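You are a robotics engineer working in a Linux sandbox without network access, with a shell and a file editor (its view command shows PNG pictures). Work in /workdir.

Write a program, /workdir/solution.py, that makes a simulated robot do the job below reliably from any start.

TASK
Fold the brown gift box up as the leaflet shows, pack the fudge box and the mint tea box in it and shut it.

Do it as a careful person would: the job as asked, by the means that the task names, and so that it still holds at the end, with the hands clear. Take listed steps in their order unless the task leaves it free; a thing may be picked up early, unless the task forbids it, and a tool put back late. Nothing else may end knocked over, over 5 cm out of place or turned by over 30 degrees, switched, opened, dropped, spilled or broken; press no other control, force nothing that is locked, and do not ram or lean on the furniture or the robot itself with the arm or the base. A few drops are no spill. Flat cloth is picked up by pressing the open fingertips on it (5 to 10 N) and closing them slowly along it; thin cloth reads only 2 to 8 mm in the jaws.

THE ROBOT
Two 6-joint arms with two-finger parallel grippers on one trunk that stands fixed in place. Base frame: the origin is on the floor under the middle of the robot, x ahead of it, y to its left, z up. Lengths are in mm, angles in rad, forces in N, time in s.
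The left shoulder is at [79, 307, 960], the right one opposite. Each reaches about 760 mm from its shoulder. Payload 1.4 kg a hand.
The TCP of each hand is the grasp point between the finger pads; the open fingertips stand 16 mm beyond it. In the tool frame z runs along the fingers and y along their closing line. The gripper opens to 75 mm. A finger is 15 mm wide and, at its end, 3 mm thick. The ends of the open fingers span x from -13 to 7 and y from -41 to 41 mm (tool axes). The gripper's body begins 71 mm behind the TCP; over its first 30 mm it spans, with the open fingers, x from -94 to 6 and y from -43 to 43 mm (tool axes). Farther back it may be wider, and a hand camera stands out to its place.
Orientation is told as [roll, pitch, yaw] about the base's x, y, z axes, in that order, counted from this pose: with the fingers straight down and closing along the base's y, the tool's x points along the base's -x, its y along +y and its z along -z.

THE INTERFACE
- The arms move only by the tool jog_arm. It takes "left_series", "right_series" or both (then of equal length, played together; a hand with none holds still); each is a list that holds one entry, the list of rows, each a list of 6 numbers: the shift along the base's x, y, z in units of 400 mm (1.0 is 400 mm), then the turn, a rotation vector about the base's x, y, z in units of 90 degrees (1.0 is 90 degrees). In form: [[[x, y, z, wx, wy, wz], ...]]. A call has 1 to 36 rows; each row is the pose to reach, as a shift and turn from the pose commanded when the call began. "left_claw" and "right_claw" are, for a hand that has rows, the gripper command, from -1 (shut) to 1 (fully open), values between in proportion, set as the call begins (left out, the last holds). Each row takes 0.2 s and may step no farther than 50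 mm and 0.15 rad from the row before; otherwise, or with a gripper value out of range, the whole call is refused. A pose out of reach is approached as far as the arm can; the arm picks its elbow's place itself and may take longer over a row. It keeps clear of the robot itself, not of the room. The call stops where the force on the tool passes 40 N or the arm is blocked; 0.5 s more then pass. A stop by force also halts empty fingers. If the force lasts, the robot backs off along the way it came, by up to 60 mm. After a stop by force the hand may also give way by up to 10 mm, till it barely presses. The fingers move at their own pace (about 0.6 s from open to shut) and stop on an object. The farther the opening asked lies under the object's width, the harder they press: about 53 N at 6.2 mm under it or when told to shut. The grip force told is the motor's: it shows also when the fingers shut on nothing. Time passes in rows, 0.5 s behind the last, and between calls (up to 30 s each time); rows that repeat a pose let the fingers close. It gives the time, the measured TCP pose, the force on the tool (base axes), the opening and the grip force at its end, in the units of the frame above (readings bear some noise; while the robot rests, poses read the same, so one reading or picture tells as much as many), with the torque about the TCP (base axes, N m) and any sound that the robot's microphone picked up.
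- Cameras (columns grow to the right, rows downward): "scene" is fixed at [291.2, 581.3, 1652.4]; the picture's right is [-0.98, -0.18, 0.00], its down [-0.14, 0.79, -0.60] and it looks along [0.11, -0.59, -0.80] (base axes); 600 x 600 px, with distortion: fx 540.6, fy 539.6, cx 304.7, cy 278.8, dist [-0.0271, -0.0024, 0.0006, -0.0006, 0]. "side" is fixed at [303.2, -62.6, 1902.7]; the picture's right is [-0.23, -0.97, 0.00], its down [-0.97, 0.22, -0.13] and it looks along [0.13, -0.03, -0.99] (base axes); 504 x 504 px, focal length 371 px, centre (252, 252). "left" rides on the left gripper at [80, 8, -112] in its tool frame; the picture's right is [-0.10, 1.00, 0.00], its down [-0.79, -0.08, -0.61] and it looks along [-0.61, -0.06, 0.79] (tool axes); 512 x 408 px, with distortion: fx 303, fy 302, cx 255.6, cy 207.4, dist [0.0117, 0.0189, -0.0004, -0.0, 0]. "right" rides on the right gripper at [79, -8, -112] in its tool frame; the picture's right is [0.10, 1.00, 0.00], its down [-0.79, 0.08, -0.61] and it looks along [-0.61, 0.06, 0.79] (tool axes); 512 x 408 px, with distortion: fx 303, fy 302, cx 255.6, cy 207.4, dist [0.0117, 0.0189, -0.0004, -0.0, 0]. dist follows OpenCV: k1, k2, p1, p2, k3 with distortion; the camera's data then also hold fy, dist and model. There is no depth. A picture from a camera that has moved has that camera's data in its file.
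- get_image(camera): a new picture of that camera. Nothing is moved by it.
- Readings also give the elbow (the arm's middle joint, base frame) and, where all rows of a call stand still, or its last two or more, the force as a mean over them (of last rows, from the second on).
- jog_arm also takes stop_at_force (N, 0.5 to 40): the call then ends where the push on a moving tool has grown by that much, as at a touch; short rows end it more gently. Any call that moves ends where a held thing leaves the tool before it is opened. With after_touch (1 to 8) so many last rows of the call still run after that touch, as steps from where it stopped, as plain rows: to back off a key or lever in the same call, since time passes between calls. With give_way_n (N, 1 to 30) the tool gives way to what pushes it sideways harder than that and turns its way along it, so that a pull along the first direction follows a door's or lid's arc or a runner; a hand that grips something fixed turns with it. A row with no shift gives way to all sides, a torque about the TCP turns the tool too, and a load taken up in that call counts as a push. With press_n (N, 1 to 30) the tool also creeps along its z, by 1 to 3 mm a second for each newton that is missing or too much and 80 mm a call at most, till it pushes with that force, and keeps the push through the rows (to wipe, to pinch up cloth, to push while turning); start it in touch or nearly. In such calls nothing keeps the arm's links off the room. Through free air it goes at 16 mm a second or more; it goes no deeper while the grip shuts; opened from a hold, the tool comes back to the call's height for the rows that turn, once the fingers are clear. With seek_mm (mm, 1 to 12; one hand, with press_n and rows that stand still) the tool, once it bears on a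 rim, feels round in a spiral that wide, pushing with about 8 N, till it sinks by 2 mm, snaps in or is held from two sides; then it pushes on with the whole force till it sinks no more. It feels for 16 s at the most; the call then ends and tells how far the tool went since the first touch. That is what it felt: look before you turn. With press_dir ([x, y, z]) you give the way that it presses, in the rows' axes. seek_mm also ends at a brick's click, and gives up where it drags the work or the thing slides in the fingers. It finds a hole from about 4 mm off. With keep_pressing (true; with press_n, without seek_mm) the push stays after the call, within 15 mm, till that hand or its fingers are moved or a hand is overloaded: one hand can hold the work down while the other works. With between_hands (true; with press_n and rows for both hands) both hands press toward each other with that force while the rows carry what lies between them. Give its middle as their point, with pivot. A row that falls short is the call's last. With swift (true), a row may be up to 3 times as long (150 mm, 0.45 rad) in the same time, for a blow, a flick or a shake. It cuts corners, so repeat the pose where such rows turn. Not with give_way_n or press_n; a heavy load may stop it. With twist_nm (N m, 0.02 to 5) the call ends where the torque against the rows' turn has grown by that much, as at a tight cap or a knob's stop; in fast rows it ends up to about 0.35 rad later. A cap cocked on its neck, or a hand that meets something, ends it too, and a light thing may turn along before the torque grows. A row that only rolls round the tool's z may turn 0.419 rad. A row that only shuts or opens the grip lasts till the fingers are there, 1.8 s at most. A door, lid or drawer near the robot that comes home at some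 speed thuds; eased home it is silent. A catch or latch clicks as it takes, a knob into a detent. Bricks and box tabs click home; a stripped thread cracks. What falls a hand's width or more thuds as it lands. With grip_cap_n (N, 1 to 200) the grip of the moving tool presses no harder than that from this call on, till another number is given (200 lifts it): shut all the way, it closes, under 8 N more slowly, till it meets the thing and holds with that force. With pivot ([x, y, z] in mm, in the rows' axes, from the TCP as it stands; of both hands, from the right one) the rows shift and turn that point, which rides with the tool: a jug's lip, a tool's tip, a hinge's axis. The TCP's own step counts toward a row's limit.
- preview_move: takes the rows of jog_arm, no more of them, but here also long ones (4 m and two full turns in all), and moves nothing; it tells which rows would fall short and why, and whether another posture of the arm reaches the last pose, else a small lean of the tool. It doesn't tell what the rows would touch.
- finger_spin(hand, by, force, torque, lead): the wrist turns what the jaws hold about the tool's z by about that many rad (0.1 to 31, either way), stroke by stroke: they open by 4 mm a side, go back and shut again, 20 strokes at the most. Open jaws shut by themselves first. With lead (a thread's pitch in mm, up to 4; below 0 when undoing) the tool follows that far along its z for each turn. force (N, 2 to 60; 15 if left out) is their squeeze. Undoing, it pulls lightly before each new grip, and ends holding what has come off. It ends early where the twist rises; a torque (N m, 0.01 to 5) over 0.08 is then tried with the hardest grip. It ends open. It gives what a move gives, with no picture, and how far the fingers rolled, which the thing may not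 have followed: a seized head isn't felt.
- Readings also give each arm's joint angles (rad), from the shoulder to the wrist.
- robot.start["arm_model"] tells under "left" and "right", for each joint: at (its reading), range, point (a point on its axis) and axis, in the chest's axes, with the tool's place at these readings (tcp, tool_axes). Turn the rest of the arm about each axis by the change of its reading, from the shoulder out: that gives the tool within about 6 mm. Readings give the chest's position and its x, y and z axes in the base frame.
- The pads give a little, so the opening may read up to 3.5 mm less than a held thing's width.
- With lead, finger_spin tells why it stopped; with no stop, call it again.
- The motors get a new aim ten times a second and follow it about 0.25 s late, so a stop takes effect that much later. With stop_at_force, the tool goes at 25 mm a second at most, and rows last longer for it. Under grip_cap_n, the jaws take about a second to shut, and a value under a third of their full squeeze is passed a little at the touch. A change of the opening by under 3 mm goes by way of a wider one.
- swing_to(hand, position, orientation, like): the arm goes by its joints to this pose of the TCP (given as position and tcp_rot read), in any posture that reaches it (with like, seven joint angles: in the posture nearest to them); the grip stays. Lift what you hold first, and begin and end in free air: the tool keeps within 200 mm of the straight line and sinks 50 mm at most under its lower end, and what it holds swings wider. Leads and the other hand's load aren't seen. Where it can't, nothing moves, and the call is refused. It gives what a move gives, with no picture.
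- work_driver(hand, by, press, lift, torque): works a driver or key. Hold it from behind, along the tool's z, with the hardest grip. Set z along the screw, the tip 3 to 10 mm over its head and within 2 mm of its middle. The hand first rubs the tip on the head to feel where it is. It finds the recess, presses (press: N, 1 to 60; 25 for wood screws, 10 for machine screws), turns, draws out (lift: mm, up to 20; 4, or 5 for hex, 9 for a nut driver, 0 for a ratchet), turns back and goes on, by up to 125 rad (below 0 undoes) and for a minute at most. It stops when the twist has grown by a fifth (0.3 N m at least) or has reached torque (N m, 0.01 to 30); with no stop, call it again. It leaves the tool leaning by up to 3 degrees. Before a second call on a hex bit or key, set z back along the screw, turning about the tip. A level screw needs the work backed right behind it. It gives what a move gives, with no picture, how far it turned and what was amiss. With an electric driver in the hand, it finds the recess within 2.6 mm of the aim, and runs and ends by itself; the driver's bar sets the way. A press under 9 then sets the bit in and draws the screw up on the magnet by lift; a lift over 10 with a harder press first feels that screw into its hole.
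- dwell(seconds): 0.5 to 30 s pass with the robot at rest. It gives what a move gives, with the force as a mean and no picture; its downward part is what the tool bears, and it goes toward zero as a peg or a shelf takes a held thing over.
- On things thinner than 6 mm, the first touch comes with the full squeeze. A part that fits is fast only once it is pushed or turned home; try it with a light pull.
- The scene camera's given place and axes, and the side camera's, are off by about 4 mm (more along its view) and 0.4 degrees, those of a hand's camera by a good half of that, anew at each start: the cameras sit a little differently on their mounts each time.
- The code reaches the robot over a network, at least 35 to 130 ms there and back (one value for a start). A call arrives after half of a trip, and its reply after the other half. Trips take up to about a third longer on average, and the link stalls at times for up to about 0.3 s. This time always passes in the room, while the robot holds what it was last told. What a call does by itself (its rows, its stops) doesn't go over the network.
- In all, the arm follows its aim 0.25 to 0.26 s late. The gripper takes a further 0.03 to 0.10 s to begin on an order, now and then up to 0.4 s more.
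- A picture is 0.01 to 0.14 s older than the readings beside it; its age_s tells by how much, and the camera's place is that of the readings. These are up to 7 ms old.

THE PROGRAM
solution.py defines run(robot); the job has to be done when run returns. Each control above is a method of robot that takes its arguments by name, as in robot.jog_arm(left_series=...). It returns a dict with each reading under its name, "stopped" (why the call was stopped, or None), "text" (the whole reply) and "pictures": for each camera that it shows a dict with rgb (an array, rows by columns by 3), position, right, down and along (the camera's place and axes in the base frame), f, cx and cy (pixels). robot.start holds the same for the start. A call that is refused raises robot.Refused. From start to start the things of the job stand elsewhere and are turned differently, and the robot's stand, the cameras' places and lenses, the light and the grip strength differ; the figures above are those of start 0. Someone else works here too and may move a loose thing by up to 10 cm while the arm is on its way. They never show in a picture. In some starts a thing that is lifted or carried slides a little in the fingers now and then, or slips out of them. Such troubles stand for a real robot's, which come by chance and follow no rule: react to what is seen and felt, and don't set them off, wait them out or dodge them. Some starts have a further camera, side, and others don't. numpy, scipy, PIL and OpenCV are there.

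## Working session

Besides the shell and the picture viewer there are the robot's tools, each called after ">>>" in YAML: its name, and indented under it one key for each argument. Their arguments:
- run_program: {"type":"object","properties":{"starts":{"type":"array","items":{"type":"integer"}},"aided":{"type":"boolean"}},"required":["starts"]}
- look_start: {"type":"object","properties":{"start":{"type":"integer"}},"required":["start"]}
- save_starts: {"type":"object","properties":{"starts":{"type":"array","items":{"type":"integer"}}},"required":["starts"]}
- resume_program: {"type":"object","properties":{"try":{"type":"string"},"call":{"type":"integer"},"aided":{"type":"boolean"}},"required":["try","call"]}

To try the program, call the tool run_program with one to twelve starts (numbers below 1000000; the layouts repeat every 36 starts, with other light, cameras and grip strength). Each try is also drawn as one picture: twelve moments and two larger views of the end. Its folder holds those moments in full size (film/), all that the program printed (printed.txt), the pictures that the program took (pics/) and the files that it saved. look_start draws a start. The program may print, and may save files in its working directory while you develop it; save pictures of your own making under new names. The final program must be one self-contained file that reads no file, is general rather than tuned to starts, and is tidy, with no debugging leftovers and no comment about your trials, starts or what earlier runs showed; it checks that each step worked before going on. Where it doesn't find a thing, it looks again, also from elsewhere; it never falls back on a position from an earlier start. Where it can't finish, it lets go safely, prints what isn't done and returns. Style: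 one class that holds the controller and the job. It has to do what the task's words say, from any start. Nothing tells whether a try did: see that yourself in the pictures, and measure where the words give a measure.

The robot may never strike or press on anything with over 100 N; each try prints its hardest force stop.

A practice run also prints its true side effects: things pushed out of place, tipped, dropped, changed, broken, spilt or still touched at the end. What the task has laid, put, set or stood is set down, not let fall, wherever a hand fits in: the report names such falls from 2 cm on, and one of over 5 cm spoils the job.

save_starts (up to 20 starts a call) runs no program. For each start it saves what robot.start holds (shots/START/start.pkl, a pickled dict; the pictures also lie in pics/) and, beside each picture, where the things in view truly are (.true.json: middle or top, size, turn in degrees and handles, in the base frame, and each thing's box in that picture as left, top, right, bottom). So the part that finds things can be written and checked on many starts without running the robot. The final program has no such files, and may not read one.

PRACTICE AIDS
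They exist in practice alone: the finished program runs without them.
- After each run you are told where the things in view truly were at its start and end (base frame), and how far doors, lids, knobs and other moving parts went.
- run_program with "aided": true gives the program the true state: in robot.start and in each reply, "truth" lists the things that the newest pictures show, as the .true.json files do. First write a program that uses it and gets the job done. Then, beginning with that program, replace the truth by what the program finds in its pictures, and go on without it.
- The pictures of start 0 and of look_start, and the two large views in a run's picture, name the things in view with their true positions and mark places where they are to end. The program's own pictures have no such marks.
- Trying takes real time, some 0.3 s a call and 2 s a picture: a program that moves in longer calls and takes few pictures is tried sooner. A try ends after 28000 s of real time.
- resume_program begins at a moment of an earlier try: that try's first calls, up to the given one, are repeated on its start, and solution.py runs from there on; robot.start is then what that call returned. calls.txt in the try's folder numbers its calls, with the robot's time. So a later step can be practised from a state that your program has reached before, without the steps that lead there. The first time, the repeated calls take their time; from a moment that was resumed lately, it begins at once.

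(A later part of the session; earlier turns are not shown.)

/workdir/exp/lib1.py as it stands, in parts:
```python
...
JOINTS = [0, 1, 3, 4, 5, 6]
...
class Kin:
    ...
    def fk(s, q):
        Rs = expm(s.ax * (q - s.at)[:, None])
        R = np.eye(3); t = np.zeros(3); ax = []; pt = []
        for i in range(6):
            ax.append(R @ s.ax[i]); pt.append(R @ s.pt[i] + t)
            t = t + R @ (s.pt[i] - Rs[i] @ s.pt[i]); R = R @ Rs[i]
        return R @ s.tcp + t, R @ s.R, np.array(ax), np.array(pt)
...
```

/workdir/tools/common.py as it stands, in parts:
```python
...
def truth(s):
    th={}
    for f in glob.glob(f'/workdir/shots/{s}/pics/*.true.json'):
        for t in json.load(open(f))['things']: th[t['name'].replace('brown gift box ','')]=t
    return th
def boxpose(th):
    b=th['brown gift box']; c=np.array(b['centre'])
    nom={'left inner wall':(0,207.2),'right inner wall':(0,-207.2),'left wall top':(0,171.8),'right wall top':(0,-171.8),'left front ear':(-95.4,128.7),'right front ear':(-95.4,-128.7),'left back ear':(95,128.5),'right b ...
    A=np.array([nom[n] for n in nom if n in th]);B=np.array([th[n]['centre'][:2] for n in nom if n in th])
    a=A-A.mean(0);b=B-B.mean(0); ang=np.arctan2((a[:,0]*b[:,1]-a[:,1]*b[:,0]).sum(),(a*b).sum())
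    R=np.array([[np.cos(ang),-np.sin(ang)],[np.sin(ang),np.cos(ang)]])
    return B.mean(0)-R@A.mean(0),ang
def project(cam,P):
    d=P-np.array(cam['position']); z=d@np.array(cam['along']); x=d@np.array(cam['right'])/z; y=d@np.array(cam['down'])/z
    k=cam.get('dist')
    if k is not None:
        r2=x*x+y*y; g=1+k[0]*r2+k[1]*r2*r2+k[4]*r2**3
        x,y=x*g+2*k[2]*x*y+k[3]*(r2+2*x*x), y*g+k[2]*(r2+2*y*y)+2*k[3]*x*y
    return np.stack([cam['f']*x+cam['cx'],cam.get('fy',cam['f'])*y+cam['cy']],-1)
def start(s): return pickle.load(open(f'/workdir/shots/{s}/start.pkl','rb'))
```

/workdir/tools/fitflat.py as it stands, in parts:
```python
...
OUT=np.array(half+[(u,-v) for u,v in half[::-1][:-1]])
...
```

```bash
cd /workdir; cat tools/common.py tools/model.py tools/fitflat.py tools/hid.py tools/sheet.py; ls start0 start0/pics runs; ls v
```

```text
import json,pickle,glob,cv2,numpy as np
def truth(s):
    th={}
    for f in glob.glob(f'/workdir/shots/{s}/pics/*.true.json'):
        for t in json.load(open(f))['things']: th[t['name'].replace('brown gift box ','')]=t
    return th
def boxpose(th):
    b=th['brown gift box']; c=np.array(b['centre'])
    nom={'left inner wall':(0,207.2),'right inner wall':(0,-207.2),'left wall top':(0,171.8),'right wall top':(0,-171.8),'left front ear':(-95.4,128.7),'right front ear':(-95.4,-128.7),'left back ear':(95,128.5),'right back ear':(95,-128.5),'lid':(191.3,0),'left outer wall':(0,136),'right outer wall':(0,-136),'brown gift box':(0,0),'left lid wing':(192.3,116.4),'right lid wing':(192.3,-116.4)}
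    A=np.array([nom[n] for n in nom if n in th]);B=np.array([th[n]['centre'][:2] for n in nom if n in th])
    a=A-A.mean(0);b=B-B.mean(0); ang=np.arctan2((a[:,0]*b[:,1]-a[:,1]*b[:,0]).sum(),(a*b).sum())
    R=np.array([[np.cos(ang),-np.sin(ang)],[np.sin(ang),np.cos(ang)]])
    return B.mean(0)-R@A.mean(0),ang
def project(cam,P):
    d=P-np.array(cam['position']); z=d@np.array(cam['along']); x=d@np.array(cam['right'])/z; y=d@np.array(cam['down'])/z
    k=cam.get('dist')
    if k is not None:
        r2=x*x+y*y; g=1+k[0]*r2+k[1]*r2*r2+k[4]*r2**3
        x,y=x*g+2*k[2]*x*y+k[3]*(r2+2*x*x), y*g+k[2]*(r2+2*y*y)+2*k[3]*x*y
    return np.stack([cam['f']*x+cam['cx'],cam.get('fy',cam['f'])*y+cam['cy']],-1)
def start(s): return pickle.load(open(f'/workdir/shots/{s}/start.pkl','rb'))
import numpy as np
from scipy.spatial.transform import Rotation as Rot
def mir(p): return [(u,-v) for u,v in p]
def sym(p): return p+mir(p)[::-1]
PAN={}
PAN['base']=(None,None,None,sym([(-64,103.3),(64,103.3)]))
PAN['front wall']=('base',(-64,0),(0,1),sym([(-64,100),(-128.7,100),(-128.7,11),(-121,8),(-117.7,1)]))
PAN['back wall']=('base',(64,0),(0,-1),sym([(64,100),(129,100)]))
PAN['lid']=('back wall',(129,0),(0,-1),sym([(129,92),(253.3,92)]))
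PAN['tuck flap']=('lid',(253.3,0),(0,-1),sym([(253.3,88),(293,88),(303,85.3),(310.3,78),(313,68)]))
for n,s in (('left',1),('right',-1)):
    f=lambda p:[(u,s*v) for u,v in p]
    PAN[n+' front ear']=('front wall',(0,s*99.9),(s,0),f([(-126,100),(-124,135),(-111,160),(-70,160),(-67,157),(-67,100)]))
    PAN[n+' back ear']=('back wall',(0,s*99.9),(s,0),f([(126,100),(124,135),(111,160),(70,160),(67,157),(67,100)]))
    PAN[n+' outer wall']=('base',(0,s*103.3),(s,0),f([(-65,103.3),(-65,168.3),(65,168.3),(65,103.3)]))
    PAN[n+' wall top']=(n+' outer wall',(0,s*168.3),(s,0),f([(-62,168.3),(-62,175),(62,175),(62,168.3)]))
    PAN[n+' inner wall']=(n+' wall top',(0,s*175),(s,0),f([(-62,175),(-58,238),(-46,238),(-44,241),(-24,241),(-22,238),(22,238),(24,241),(44,241),(46,238),(58,238),(62,175)]))
    PAN[n+' lid wing']=('lid',(0,s*92.1),(s,0),f([(130,92),(133,103),(141,118),(155,131),(184,148),(227,148),(247,92)]))
def frames(ang):
    T={'base':np.eye(4)}
    for n,(par,p,a,_) in PAN.items():
        if par is None: continue
        R=Rot.from_rotvec(np.r_[a,0]*np.radians(ang.get(n,0))).as_matrix(); M=np.eye(4); p=np.r_[p,1.5]
        M[:3,:3]=R; M[:3,3]=p-R@p; T[n]=T[par]@M
    return T
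import sys; sys.path.insert(0,'/workdir/exp')
from lib0 import *
from common import *; from model import *
from scipy.ndimage import map_coordinates
half=[(-117.7,0),(-121,8),(-128.7,11),(-128.7,100),(-126,100),(-124,135),(-111,160),(-70,160),(-67,157),(-65,157),(-65,168.3),(-62,168.3),(-62,175),(-58,238),(-46,238),(-44,241),(-24,241),(-22,238),(22,238),(24,241),(44,241),(46,238),(58,238),(62,175),(62,168.3),(65,168.3),(65,157),(67,157),(70,160),(111,160),(124,135),(126,100),(130,92),(133,103),(141,118),(155,131),(184,148),(227,148),(247,92),(253.3,92),(253.3,88),(293,88),(303,85.3),(310.3,78),(313,68)]
OUT=np.array(half+[(u,-v) for u,v in half[::-1][:-1]])
def samples(poly,step=4,minlen=9):
    P=[];N=[]
    area=np.sum(poly[:,0]*np.roll(poly[:,1],-1)-poly[:,1]*np.roll(poly[:,0],-1))
    for a,b in zip(poly,np.roll(poly,-1,0)):
        L=np.linalg.norm(b-a)
        if L<minlen: continue
        n=int(L//step); t=(b-a)/L
        for s in (np.arange(n)+.5)/n: P.append(a+(b-a)*s); N.append(np.sign(area)*np.array([t[1],-t[0]]))
    return np.array(P),np.array(N)
SP,SN=samples(OUT)
def campose(cam): return np.array(cam['position']),np.c_[cam['right'],cam['down'],cam['along']]
def withpose(cam,p,R): c=dict(cam); c['position']=p; c['right'],c['down'],c['along']=R.T; return c
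def fit(cam,c,a,free):
    R2=np.array([[np.cos(a),-np.sin(a)],[np.sin(a),np.cos(a)]])
    W=lambda P:np.c_[P@R2.T+c,np.full(len(P),743.)]
    P=W(SP);Pn=W(SP+SN)
    im=cv2.GaussianBlur(cam['rgb'].astype(np.float32),(0,0),.7)
    br=(im[...,0]-im[...,2])/(im.sum(-1)+10); lg=np.log(im.sum(-1)+10)
    p,R=campose(cam); R=Rot.from_matrix(R).as_matrix(); x=np.zeros(6); p0=p.copy();R0=R.copy()
    def cm(x): return withpose(cam,p0+x[:3],Rot.from_rotvec(x[3:]/200).as_matrix()@R0)
    for L in (30,30,20,12,8,5,4,3,3):
        cc=cm(x); q=project(cc,P); 
        t=project(cc,W(SP+np.c_[-SN[:,1],SN[:,0]]))-q; n=np.c_[t[:,1],-t[:,0]]; n/=np.linalg.norm(n,axis=1)[:,None]; n*=np.sign(((project(cc,Pn)-q)*n).sum(1))[:,None]
        ok=((P-cc['position'])@cc['along']>40)&(q[:,0]>3)&(q[:,0]<im.shape[1]-4)&(q[:,1]>3)&(q[:,1]<im.shape[0]-4)
        s=np.arange(-L-2,L+2.1,.5); g=q[:,None]+n[:,None]*s[None,:,None]
        S=lambda I:map_coordinates(I,[g[...,1],g[...,0]],order=1,mode='nearest')
        b=S(br);l=S(lg);f=S(free)
        sc=(b[:,:-4]-b[:,4:])/.1+np.clip(l[:,:-4]-l[:,4:],0,1)*2
        sc*=(b[:,:-4]>.1)&(f[:,:-4]>.9)&(f[:,4:]>.9)
        k=sc.argmax(1); ok&=sc.max(1)>.45
        wv=np.clip(sc-sc.max(1)[:,None]*.6,0,None)*(np.abs(np.arange(sc.shape[1])-k[:,None])<4); d=(wv*s[2:-2]).sum(1)/(wv.sum(1)+1e-9)
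        tg=(q*n).sum(1)+d
        for it in range(6):
            q=project(cm(x),P); r=(q*n).sum(1)-tg
            J=np.stack([((project(cm(x+.1*e),P)-q)*n).sum(1)/.1 for e in np.eye(6)],1)
            w=ok/(1+(r/max(L/(2+it),.6))**2)
            x-=np.linalg.solve(J.T@(J*w[:,None])+np.eye(6)*.01,J.T@(w*r)+.01*x)
    cov=np.linalg.inv(J.T@(J*w[:,None])+np.eye(6)*.01)
    return cm(x),x,int((ok&(np.abs(r)<1)).sum()),np.median(np.abs(r[ok])),np.sqrt(np.diag(cov))
if __name__=='__main__':
  res=[];ims=[]
  for run,s in (('005_start0',0),('005_start6',6)):
    log=pickle.load(open(f'/workdir/runs/{run}/log.pkl','rb')); c,a=boxpose(truth(s))
    for h in H:
        L=[(i,l) for i,l in enumerate(log) if l[0]=='pic' and l[1]==h]
        if not L: continue
        mx=np.percentile([l[2]['pictures'][h]['rgb'].sum(-1) for i,l in L],80,axis=0)
        free=cv2.erode((mx>300).astype(np.float32),np.ones((5,5)))
        for i,l in L:
            cam=l[2]['pictures'][h]
            cc,x,n,r,sd=fit(cam,c,a,free)
            res.append(dict(run=run,h=h,i=i,cam={k:v for k,v in cam.items() if k!='rgb'},fit=campose(cc),n=n,r=r,sd=sd,rep=l[3]))
            if len(res)%8==0:
                print(run,h,i,x[:3],np.degrees(x[3:]/200),n,round(r,2),sd)
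                im=cam['rgb'][...,::-1].copy(); R2=np.array([[np.cos(a),-np.sin(a)],[np.sin(a),np.cos(a)]])
                for q in project(cc,np.c_[SP@R2.T+c,np.full(len(SP),743.)]):
                    if abs(q).max()<2000: cv2.circle(im,tuple(np.round(q).astype(int)),1,(255,0,0),-1)
                ims.append(im)
  pickle.dump(res,open('/workdir/v/fits.pkl','wb'))
  cv2.imwrite('/workdir/v/a.png',np.vstack([np.hstack(ims[i:i+3]) for i in (0,3,6)]))
import sys; sys.path.insert(0,'/workdir/exp')
from lib0 import *
np.set_printoptions(precision=2)
res=pickle.load(open('/workdir/v/fits.pkl','rb'))
def sk(v): return np.array([[0,-v[2],v[1]],[v[2],0,-v[0]],[-v[1],v[0],0]])
for run in ('005_start0','005_start6'):
  log=pickle.load(open(f'/workdir/runs/{run}/log.pkl','rb')); st=log[0][1]
  for h in H:
    K=Kin(st['arm_model'][h],np.array(st['chest position']))
    D=[r for r in res if r['run']==run and r['h']==h and r['n']>70 and r['r']<.4]
    if not D: continue
    Y=[];JJ=[];JT=[];JB=[];G=[];BK=[];mount=[]
    for r in D:
        q=np.array(r['rep'][h+'_joint angles'])[[0,1,3,4,5,6]]; p,R,ax,pt=K.fk(q)
        cp=np.array(r['cam']['position']); cR=Rot.from_matrix(np.c_[r['cam']['right'],r['cam']['down'],r['cam']['along']]).as_matrix()
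        mount.append(R.T@(cp-p))
        fp,fR=r['fit']; dR=fR@cR.T; w=Rot.from_matrix(dR).as_rotvec()
        tip=p+R[:,2]*16; dt=fp+dR@(tip-cp)-tip
        Y.append(np.r_[dt,w*100])
        J=np.r_[np.cross(ax,tip-pt).T,ax.T*100]; JJ.append(J*np.pi/180)
        JT.append(np.block([[R,np.zeros((3,3))],[np.zeros((3,3)),R*100*np.pi/180]]))
        JB.append(np.eye(6)[:,:3])
        com=p+R@np.array([-44,0,-110]); g=np.cross(ax,com-pt)[:,2]/300; G.append(J*g*np.pi/180)
        pc,Rc=[l for l in log[:r['i']] if l[0]=='jog'][-1][3][h]
        e=np.linalg.solve(J,np.r_[pc-p,100*Rot.from_matrix(Rc@R.T).as_rotvec()]); BK.append(J*np.tanh(np.degrees(e)/.5)*np.pi/180)
    Y=np.array(Y); print(run,h,len(D),'mount',np.mean(mount,0),np.std(mount,0),'\n raw tip err mean',Y.mean(0),'sd',Y.std(0))
    for name,parts in (('base',[JB]),('joints',[JJ]),('tool',[JT]),('tool+base',[JT,JB]),('joints+tool+base',[JJ,JT,JB]),('j+t+b+grav',[JJ,JT,JB,G]),('j+t+b+grav+back',[JJ,JT,JB,G,BK])):
        M=np.concatenate([np.array(x) for x in parts],2); M2=M.reshape(-1,M.shape[2])
        x=np.linalg.solve(M2.T@M2+np.eye(M2.shape[1])*.3,M2.T@Y.ravel()); print('  ',name,'res',(Y-M@x).std(0),'\n        x',x)
import sys,glob,cv2,numpy as np,re
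# sheet.py RUN [cols] [width] [regex]
d=sorted(glob.glob(f'/workdir/runs/{int(sys.argv[1]):03d}_*'))[0] if sys.argv[1]!='last' else sorted(glob.glob('/workdir/runs/*'),key=lambda x:int(x.split('/')[-1].split('_')[0]))[-1]
cols=int(sys.argv[2]) if len(sys.argv)>2 else 3; w=int(sys.argv[3]) if len(sys.argv)>3 else 512
fs=sorted(f for f in glob.glob(d+'/pics/*.png') if '/000_' not in f and (len(sys.argv)<5 or re.search(sys.argv[4],f.split('/')[-1])))
ims=[]
for f in fs:
    im=cv2.imread(f); h=int(w*.8)
    if im.shape[0]==im.shape[1]: n=im.shape[0]; im=im[n//10:n//10+int(n*.8)]
    else: im=im[::-1,::-1]
    im=cv2.resize(im,(w,h),interpolation=cv2.INTER_AREA if w<512 else cv2.INTER_CUBIC); cv2.putText(im,f.split('/')[-1][:-4],(4,16),0,.55,(255,255,0),2); ims.append(im)
while len(ims)%cols: ims.append(ims[0]*0)
cv2.imwrite('/workdir/v/a.png',np.vstack([np.hstack(ims[i:i+cols]) for i in range(0,len(ims),cols)])); print(d,len(fs))
runs:
003_start0
004_start0
005_start0
005_start6
006_start0
007_start0
008_start0
009_start0
010_start0

start0:
pics

start0/pics:
000_left.json
000_left.png
000_right.json
000_right.png
000_scene.json
000_scene.png
000_side.json
000_side.png
a.png
b.png
blank_avg.png
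fits.pkl
m0.png
m1.png
m2.png
```

View /workdir/start0/pics/000_scene.png

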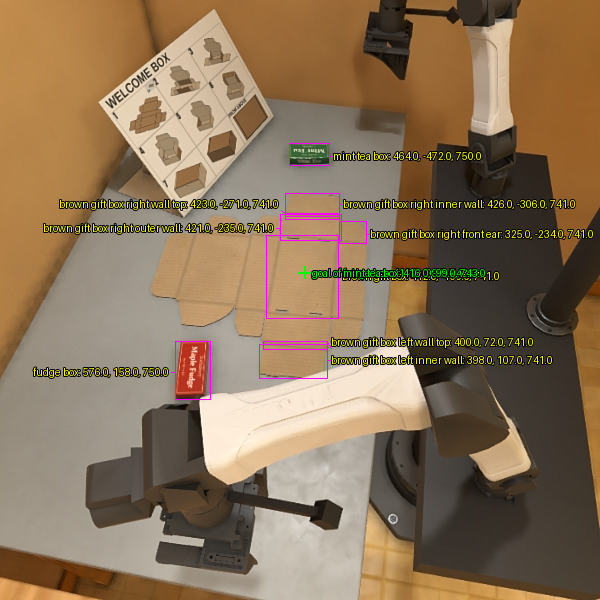

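View /workdir/start0/pics/000_side.png

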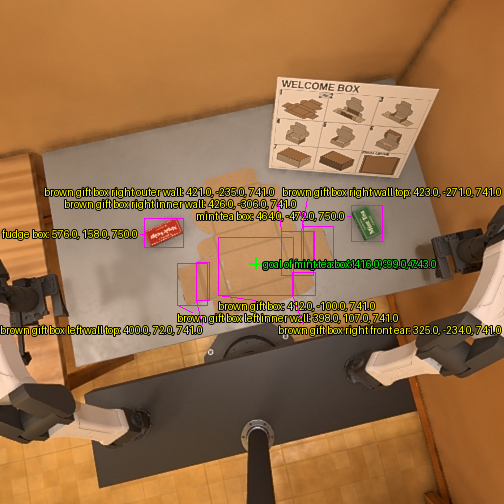

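View /workdir/start0/pics/000_right.png

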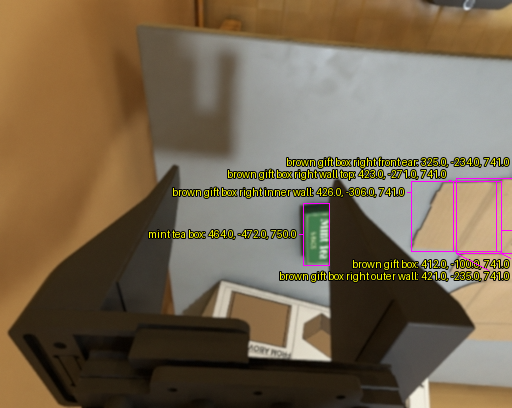

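```bash
cd /workdir; cat shots/0/pics/*side*.true.json | python3 -c "
import json,sys
d=json.load(sys.stdin)
for k,v in d.items():
    if k!='things': print(k,v)
for t in d['things']: print(t)
"; ls runs/010_start0 runs/010_start0/film; cat runs/010_start0/calls.txt | head -20
```

```text
time_s 0.0
{'name': 'brown gift box', 'centre': [412.0, -100.0, 741.0], 'size': [206.0, 128.0, 3.0], 'yaw': -86.0, 'tilt': 0, 'foot_top_z': [740.0, 743.0], 'box': [218, 237, 293, 295]}
{'name': 'fudge box', 'centre': [576.0, 158.0, 750.0], 'size': [110.0, 52.0, 20.0], 'yaw': 102.0, 'tilt': 0, 'foot_top_z': [740.0, 760.0], 'box': [144, 218, 183, 247]}
{'name': 'brown gift box inside', 'top': [416.0, -99.0, 743.0], 'size': [162.0, 101.0], 'yaw': -86.0}
{'name': 'mint tea box', 'centre': [464.0, -472.0, 750.0], 'size': [100.0, 55.0, 20.0], 'yaw': 11.0, 'tilt': 0, 'foot_top_z': [740.0, 760.0], 'box': [351, 205, 382, 241]}
{'name': 'brown gift box right inner wall', 'centre': [426.0, -306.0, 741.0], 'handles': [[427.0, -331.0, 741.0]], 'moves': 'turns', 'axis': [-1.0, -0.07, 0.0], 'pivot': [423.0, -274.0, 741.0], 'now': 0.0, 'shut_open': [90.0, 0.0], 'box': [303, 226, 333, 268]}
{'name': 'brown gift box left inner wall', 'centre': [398.0, 107.0, 741.0], 'handles': [[396.0, 131.0, 741.0]], 'moves': 'turns', 'axis': [1.0, 0.07, 0.0], 'pivot': [400.0, 75.0, 741.0], 'now': 0.0, 'shut_open': [90.0, 0.0], 'box': [177, 263, 207, 305]}
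{'name': 'brown gift box right wall top', 'centre': [423.0, -271.0, 741.0], 'moves': 'turns', 'axis': [-1.0, -0.07, 0.0], 'pivot': [423.0, -268.0, 741.0], 'now': 0.0, 'shut_open': [90.0, 0.0], 'box': [301, 231, 314, 269]}
{'name': 'brown gift box right front ear', 'centre': [325.0, -234.0, 741.0], 'handles': [[331.0, -257.0, 741.0]], 'moves': 'turns', 'axis': [-1.0, -0.07, 0.0], 'pivot': [321.0, -206.0, 741.0], 'now': -0.0, 'shut_open': [90.0, 0.0], 'box': [292, 272, 315, 295]}
{'name': 'brown gift box left wall top', 'centre': [400.0, 72.0, 741.0], 'moves': 'turns', 'axis': [1.0, 0.07, 0.0], 'pivot': [401.0, 68.0, 741.0], 'now': 0.0, 'shut_open': [90.0, 0.0], 'box': [196, 262, 209, 300]}
{'name': 'brown gift box right outer wall', 'centre': [421.0, -235.0, 741.0], 'moves': 'turns', 'axis': [-1.0, -0.07, 0.0], 'pivot': [419.0, -203.0, 741.0], 'now': 0.0, 'shut_open': [90.0, 0.0], 'box': [281, 231, 313, 275]}
runs/010_start0:
calls.txt
film
film.png
log.pkl
pics
printed.txt
solution.py

runs/010_start0/film:
00_0s.png
01_6s.png
02_19s.png
03_25s.png
04_31s.png
05_36s.png
06_50s.png
07_57s.png
08_63s.png
09_71s.png
10_82s.png
11_82s.png
1 4.2 s jog_arm
2 5.8 s jog_arm
3 6.5 s jog_arm
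4 7.3 s jog_arm
5 8.9 s jog_arm
6 13.2 s jog_arm
7 14.7 s jog_arm
8 15.5 s jog_arm
9 16.2 s jog_arm
10 17.2 s jog_arm
11 19.0 s jog_arm
12 20.0 s jog_arm
13 22.5 s jog_arm
14 22.6 s get_image
15 24.6 s jog_arm
16 25.9 s jog_arm
17 29.1 s jog_arm
18 30.5 s jog_arm
19 33.5 s jog_arm
20 36.1 s jog_arm
```

```bash
cd /workdir; cat tools/tops.py; cat tools/rect.py; python3 - <<'E'
import sys; sys.path.insert(0,'tools')
from common import *
names=set()
for s in range(36):
    th=truth(s); names|=set(th)
print(names)
E
```

```text
from common import *
xs=np.arange(1100,-100,-4.); ys=np.arange(900,-900,-4.)
X,Y=np.meshgrid(xs,ys,indexing='ij'); ims=[]
for s in [0,1,2,3,5,7,10,14,15,17,20,22,23,24,25,28,31,33,34,35]:
    cam=start(s)['pictures']['side']
    m=project(cam,np.stack([X,Y,X*0+740],-1)).astype(np.float32)
    im=cv2.remap(cam['rgb'],m[...,0],m[...,1],cv2.INTER_LINEAR)[...,::-1].copy()
    for x in range(0,1100,200): cv2.line(im,(0,(1100-x)//4),(450,(1100-x)//4),(255,255,255) if x==400 else (120,120,0))
    for y in range(-800,900,200): cv2.line(im,((900-y)//4,0),((900-y)//4,300),(255,255,255) if y==0 else (120,120,0))
    cv2.putText(im,str(s),(5,25),0,.9,(255,255,0),2); ims.append(im)
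cv2.imwrite('/workdir/v/a.png',np.vstack([np.hstack(ims[i:i+4]) for i in range(0,20,4)]))
from common import *
S=2.0
us=np.arange(330,-150,-1/S); vs=np.arange(260,-260,-1/S)
U,V=np.meshgrid(us,vs,indexing='ij')
ims=[]
for s in [0,1,3,4,5,13,19,22,24,29,32,33,18,26]:
    cam=start(s)['pictures']['scene']; c,a=boxpose(truth(s))
    P=np.stack([c[0]+np.cos(a)*U-np.sin(a)*V,c[1]+np.sin(a)*U+np.cos(a)*V,U*0+743],-1)
    m=project(cam,P).astype(np.float32)
    im=cv2.remap(cam['rgb'],m[...,0],m[...,1],cv2.INTER_CUBIC).astype(np.float32)
    ims.append(im)
def feat(im):
    f=(im[...,0]-im[...,2])/(im.sum(-1)+1); f=np.clip((f-np.percentile(f,20))/(np.median(f[450:750,350:700])-np.percentile(f,20)),0,1); return cv2.GaussianBlur(f,(0,0),2)
ref=np.median([feat(i) for i in ims],0).astype(np.float32)
out=[];Ws=[]
for im in ims:
    W=np.eye(2,3,dtype=np.float32)
    cc,W=cv2.findTransformECC(ref,feat(im).astype(np.float32),W,cv2.MOTION_AFFINE)
    Ws.append(W)
M=np.linalg.inv(np.vstack([np.mean(Ws,0),[0,0,1]]))
for im,W in zip(ims,Ws):
    W=(W@M).astype(np.float32)
    o=cv2.warpAffine(im,W,im.shape[1::-1],flags=cv2.INTER_CUBIC|cv2.WARP_INVERSE_MAP); out.append(o/np.median(o[450:750,350:700],(0,1))*[190,150,105])
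av=np.median(out,0).clip(0,255).astype(np.uint8)[...,::-1].copy()
cv2.imwrite('/workdir/v/blank_avg.png',av)
av=cv2.resize(av,None,fx=1.5,fy=1.5,interpolation=cv2.INTER_CUBIC)
for u in range(-140,330,20): cv2.line(av,(0,int((330-u)*3)),(12,int((330-u)*3)),(0,0,255)); cv2.putText(av,str(u),(14,int((330-u)*3)+4),0,.45,(0,0,255))
for v in range(-240,260,20): cv2.line(av,(int((260-v)*3),0),(int((260-v)*3),12),(0,0,255)); cv2.putText(av,str(v),(int((260-v)*3)-12,26),0,.45,(0,0,255))
cv2.imwrite('/workdir/v/a.png',av)
{'left wall top', 'front wall', 'left inner wall', 'left lid wing', 'fudge box', 'left front ear', 'right lid wing', 'brown gift box', 'back wall', 'left outer wall', 'right wall top', 'right outer wall', 'left back ear', 'right back ear', 'tuck flap', 'inside', 'right inner wall', 'right front ear', 'box leaflet', 'lid', 'mint tea box'}
```

```bash
cd /workdir/tools; cat > tops2.py <<'E'
from common import *
xs=np.arange(1050,50,-5.); ys=np.arange(750,-750,-5.)
X,Y=np.meshgrid(xs,ys,indexing='ij'); ims=[]
for s in range(36):
    cam=start(s)['pictures']['side']
    m=project(cam,np.stack([X,Y,X*0+740],-1)).astype(np.float32)
    im=cv2.remap(cam['rgb'],m[...,0],m[...,1],cv2.INTER_LINEAR)[...,::-1].copy()
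    cv2.drawMarker(im,(150,(1050-360)//5),(255,0,0),cv2.MARKER_CROSS,12)
    cv2.putText(im,str(s),(5,20),0,.7,(255,255,0),2); ims.append(im)
    th=truth(s)
    if 'box leaflet' in th: print(s,th['box leaflet']['centre'],th['box leaflet']['size'],th['box leaflet']['yaw'])
cv2.imwrite('/workdir/v/a.png',np.vstack([np.hstack(ims[i:i+6]) for i in range(0,36,6)]))
E
python3 tops2.py
```

```text
1 [639.0, -415.0, 873.0] [420.0, 193.0, 265.0] -95.0
3 [673.0, -223.0, 873.0] [420.0, 193.0, 265.0] -90.0
33 [708.0, -265.0, 873.0] [420.0, 193.0, 265.0] -90.0
```

View /workdir/v/a.png

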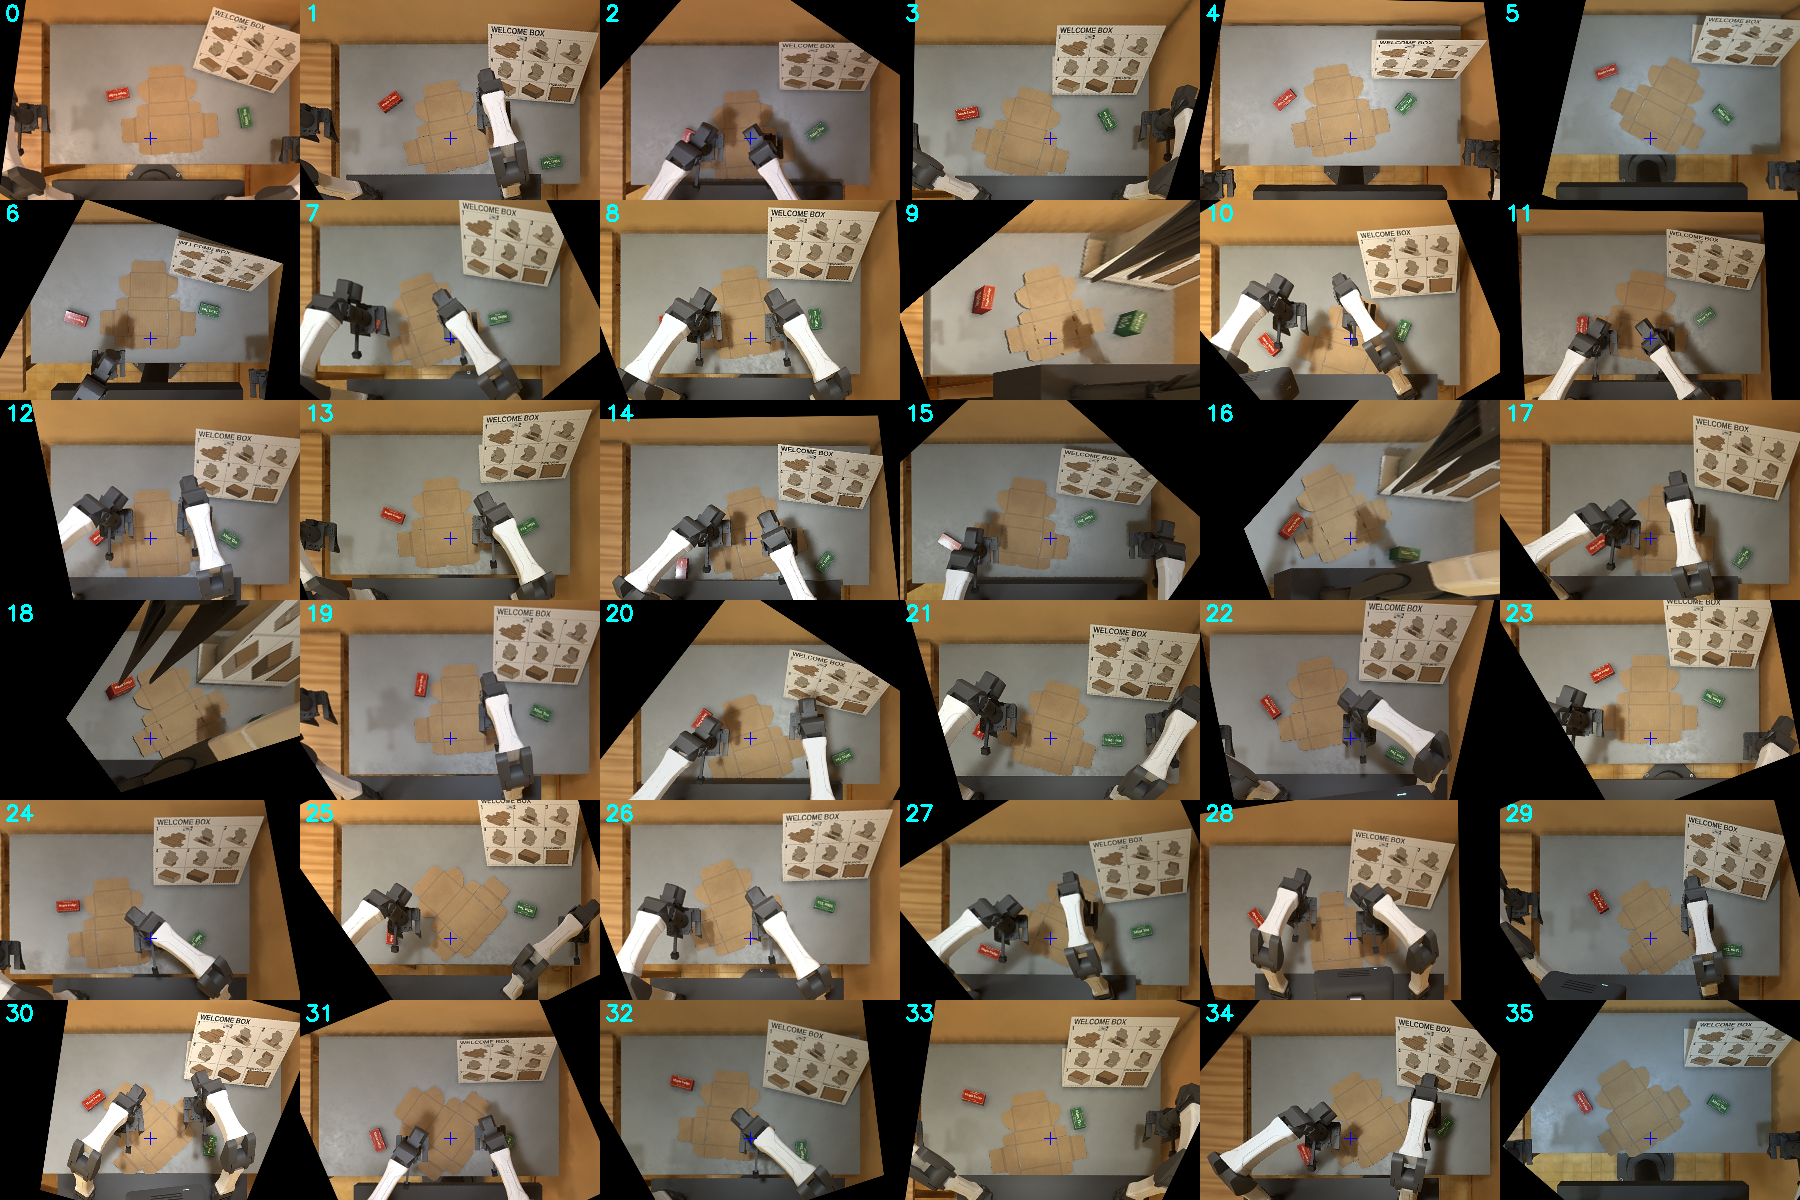

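```bash
cd /workdir/tools; cat > col.py <<'E'
from common import *
np.set_printoptions(suppress=True,precision=2,linewidth=200)
rows={}
for s in range(36):
    th=truth(s); c,a=boxpose(th); R2=np.array([[np.cos(a),-np.sin(a)],[np.sin(a),np.cos(a)]])
    for n,cam in start(s)['pictures'].items():
        def samp(P,z=743):
            P=np.c_[P,np.full(len(P),z)]; q=project(cam,P); h,w=cam['rgb'].shape[:2]
            ok=(q[:,0]>0)&(q[:,0]<w-1)&(q[:,1]>0)&(q[:,1]<h-1)&((P-cam['position'])@cam['along']>50)
            q=q[ok].astype(int); v=cam['rgb'][q[:,1],q[:,0]].astype(float)+4
            v=v[v.sum(1)>230]
            if len(v)<len(P)*.4: return None
            return np.median(np.c_[np.log(v[:,0]/v[:,2]),np.log(v[:,1]**2/v[:,0]/v[:,2]),v.mean(1)],0)
        g=np.random.default_rng(0)
        card=samp(np.c_[g.uniform(-120,300,400),g.uniform(-85,85,400)]@R2.T+c)
        P=np.c_[g.uniform(180,330,400),g.choice([-1,1],400)*g.uniform(160,260,400)]@R2.T+c
        tab=samp(P)
        if card is not None and tab is not None: rows.setdefault(n,[]).append(np.r_[s,card,tab,card[0]-tab[0],card[2]/tab[2]])
for n,r in rows.items():
    r=np.array(r); print(n,len(r)); print(np.percentile(r[:,1:],[0,10,50,90,100],axis=0))
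# fingertips
ims=[]
for s in range(0,36,3):
    for h in ('left','right'):
        im=start(s)['pictures'][h]['rgb'][...,::-1]
        x0=135 if h=='right' else 140
        ims.append(cv2.resize(im[145:215,x0:x0+240],None,fx=2,fy=2,interpolation=cv2.INTER_CUBIC))
cv2.imwrite('/workdir/v/a.png',np.vstack([np.hstack(ims[i:i+2]+ims[i+12:i+14]) for i in range(0,12,2)]))
E
python3 col.py
```

```text
scene 35
[[  0.37   0.08 115.    -0.04   0.   120.67   0.34   0.87]
 [  0.43   0.1  119.6   -0.01   0.02 125.07   0.43   0.92]
 [  0.52   0.13 130.     0.08   0.04 140.67   0.45   0.95]
 [  0.62   0.16 150.2    0.16   0.07 156.83   0.47   0.98]
 [  0.67   0.2  163.     0.28   0.1  172.     0.48   1.03]]
side 36
[[  0.29   0.01 108.33  -0.2   -0.06  93.     0.32   0.83]
 [  0.44   0.08 113.17  -0.02   0.   119.17   0.39   0.89]
 [  0.51   0.13 131.83   0.07   0.05 136.17   0.45   0.96]
 [  0.58   0.16 154.92   0.15   0.08 162.5    0.47   1.03]
 [  0.68   0.19 170.67   0.26   0.09 181.5    0.49   1.47]]
right 18
[[  0.31   0.08 113.67  -0.12   0.   111.67   0.32   0.92]
 [  0.43   0.1  119.57   0.03   0.01 119.9    0.39   0.94]
 [  0.51   0.13 141.     0.08   0.04 141.42   0.43   0.99]
 [  0.55   0.16 166.3    0.14   0.07 160.13   0.45   1.08]
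 [  0.62   0.19 177.67   0.18   0.09 165.33   0.48   1.58]]
left 16
[[  0.39   0.05 115.33  -0.04  -0.02 118.     0.41   0.9 ]
 [  0.43   0.09 122.    -0.01   0.01 126.33   0.42   0.92]
 [  0.52   0.13 137.42   0.09   0.04 140.42   0.43   0.98]
 [  0.57   0.15 152.33   0.14   0.07 152.17   0.45   1.04]
 [  0.63   0.17 159.17   0.19   0.09 161.     0.46   1.05]]
```

View /workdir/v/a.png

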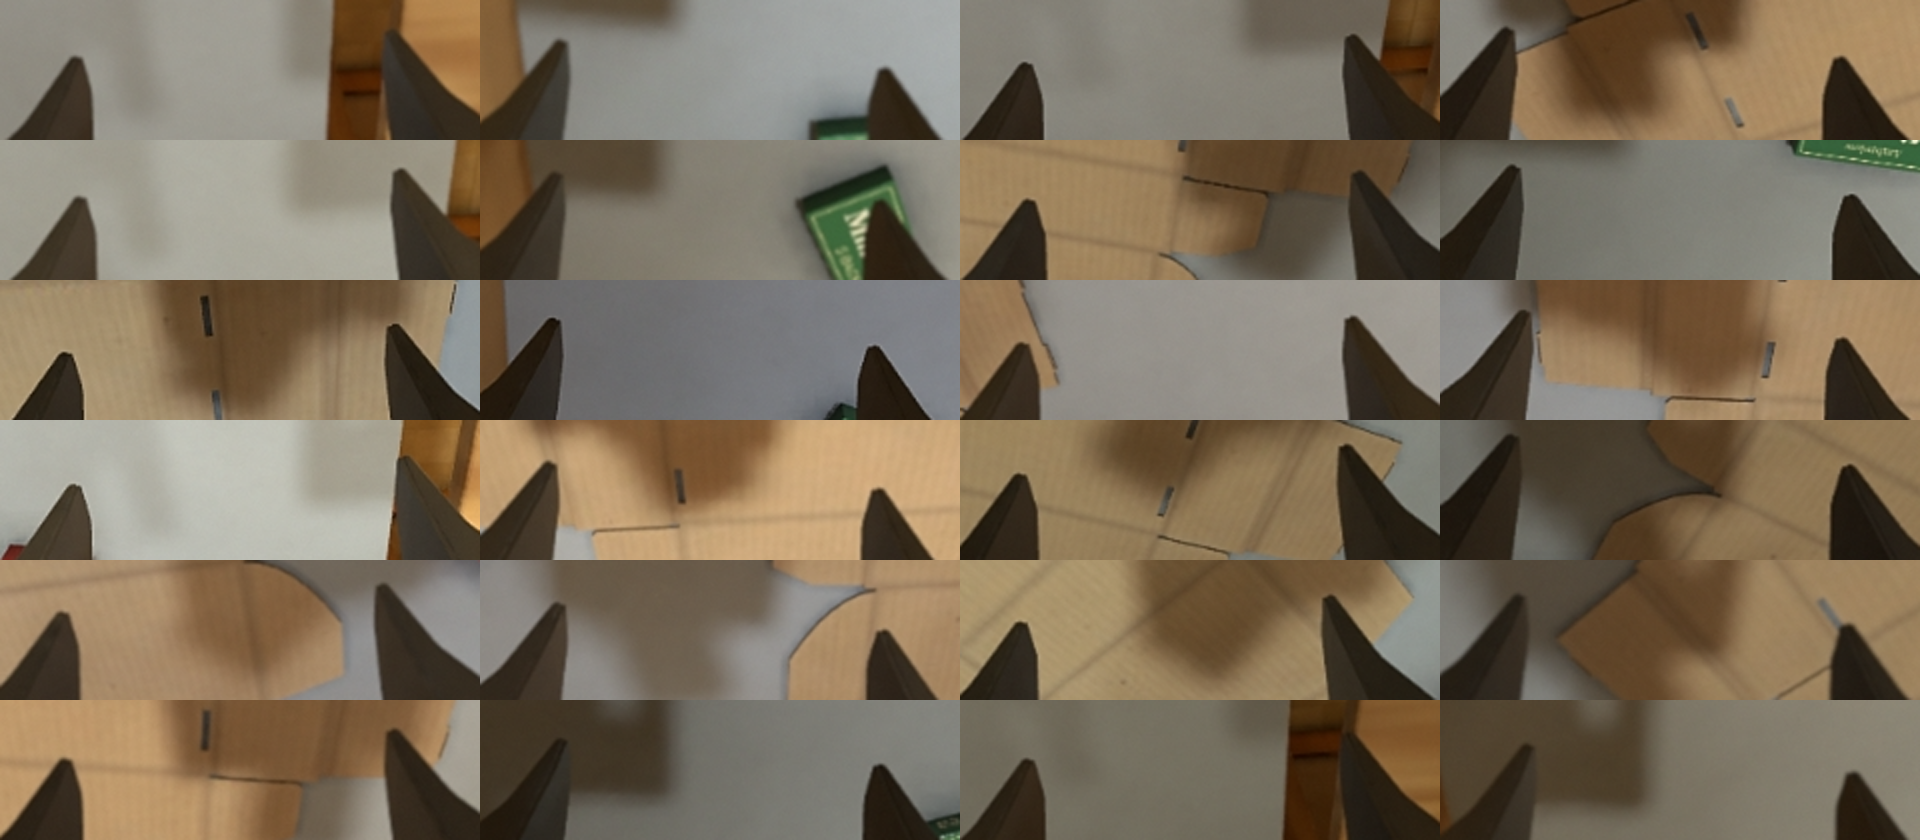

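```bash
cd /workdir/tools; cat > col2.py <<'E'
from common import *
from fitflat import OUT
np.set_printoptions(suppress=True,precision=2,linewidth=200)
ims=[]
for s,n in [(2,'left'),(2,'right'),(8,'left'),(11,'right'),(14,'right'),(24,'right'),(27,'right'),(31,'left'),(33,'side'),(35,'side'),(3,'scene'),(9,'side')]:
    cam=start(s)['pictures'][n]; v=cv2.GaussianBlur(cam['rgb'].astype(np.float32),(0,0),.8)+4
    f=np.log(v[...,0]/v[...,2]); l=np.log(v.mean(-1))
    h=np.histogram2d(-l.ravel(),f.ravel(),bins=(200,200),range=((-5.6,-3.2),(-.4,1.6)))[0]
    h=cv2.applyColorMap((np.log1p(h)/np.log1p(h.max())*255).astype(np.uint8),cv2.COLORMAP_JET)
    ims.append(np.hstack([cv2.resize(cam['rgb'][...,::-1],(250,200)),h]))
cv2.imwrite('/workdir/v/a.png',np.vstack([np.hstack(ims[i:i+3]) for i in range(0,12,3)]))
E
python3 col2.py
```

```text
(no output)
```

View /workdir/v/a.png

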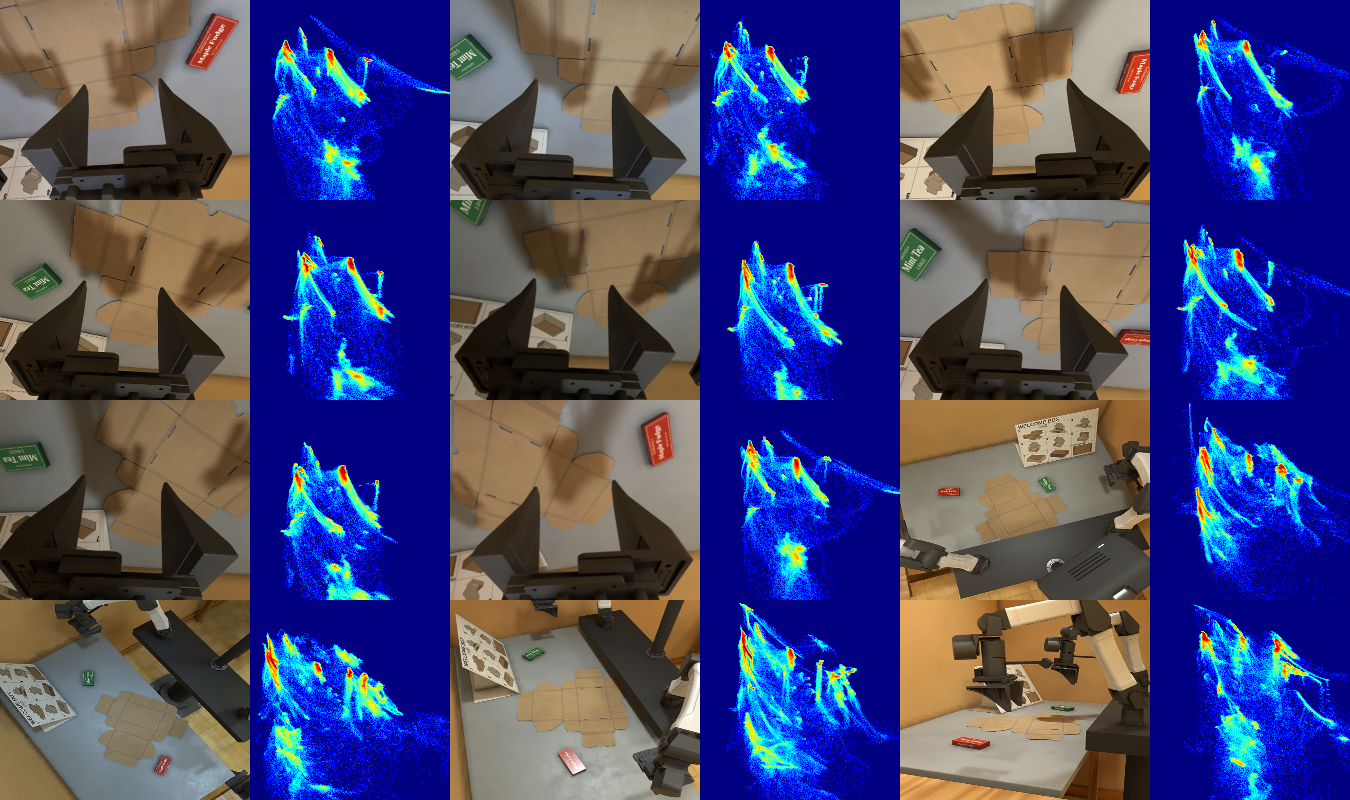

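```bash
cd /workdir/tools; cat > wr.py <<'E'
import sys; sys.path.insert(0,'/workdir/exp')
from lib1 import *
from common import *
ims=[]
for s in (9,16):
    st=start(s); cam=st['pictures']['side']; im=cv2.resize(cam['rgb'][...,::-1],None,fx=2,fy=2,interpolation=cv2.INTER_CUBIC)
    im=(255*(im/255.)**.6).astype(np.uint8)
    for h in H:
        K=Kin(st['arm_model'][h],np.array(st['chest position'])); q=np.array(st[h+'_joint angles'])[JOINTS]
        p,R,ax,pt=K.fk(q)
        if s==9: print(h,np.degrees(q),'\n',(pt-p)@R,'\n',(ax@R).round(2),'\n',pt, np.degrees(K.rng).T)
        for i in range(6):
            a,b=(project(cam,np.array([pt[i]-40*ax[i],pt[i]+40*ax[i]]))*2).astype(int); cv2.line(im,tuple(a),tuple(b),(0,255,0),1); cv2.putText(im,str(i+1),tuple(b),0,.6,(0,255,255))
        cv2.circle(im,tuple((project(cam,p+16*R[:,2])*2).astype(int)),3,(0,0,255))
    ims.append(im[:700,:900])
cv2.imwrite('/workdir/v/a.png',np.hstack(ims))
E
python3 wr.py
```

```text
left [-35.9  23.6  82.5  73.2  90.4 -35.3] 
 [[ 266.  -221.3   27.8]
 [ 249.5 -209.2  -12.9]
 [ 162.  -145.1 -253.5]
 [ -43.8    0.4 -240.3]
 [ -76.3   22.8 -166.3]
 [ -44.1   -0.1 -131. ]] 
 [[ 0.  -0.   1. ]
 [ 0.6  0.8  0. ]
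 [ 0.6  0.8  0. ]
 [ 0.6  0.8  0. ]
 [-0.8  0.6  0. ]
 [-0.   0.  -1. ]] 
 [[  60.   299.9  919. ]
 [  76.2  311.6  959.9]
 [ 161.8  373.7 1201.8]
 [ 365.9  521.5 1191.4]
 [ 398.6  545.2 1117.9]
 [ 366.8  522.5 1082.1]] [[-148.  -88.    2.  -88.    2. -118.]
 [ 173.  118.  175.   88.  178.  118.]]
right [32.4 17.9 90.4 71.5 89.8 31.8] 
 [[ 256.  -186.9   30.7]
 [ 238.9 -176.2  -10.2]
 [ 169.8 -132.1 -261.1]
 [ -43.8    0.3 -240.3]
 [ -77.7   20.8 -166.3]
 [ -44.1   -0.  -131. ]] 
 [[-0.   0.  -1. ]
 [ 0.5  0.8  0. ]
 [ 0.5  0.8  0. ]
 [ 0.5  0.8  0. ]
 [ 0.8 -0.5  0. ]
 [ 0.  -0.   1. ]] 
 [[  60.  -300.1  919. ]
 [  76.9 -289.4  959.9]
 [ 145.3 -245.9 1211.1]
 [ 357.6 -111.3 1191.3]
 [ 391.3  -90.  1117.3]
 [ 358.  -111.  1082. ]] [[-148.  -88.    2.  -88.    2. -118.]
 [ 173.  118.  175.   88.  178.  118.]]
```

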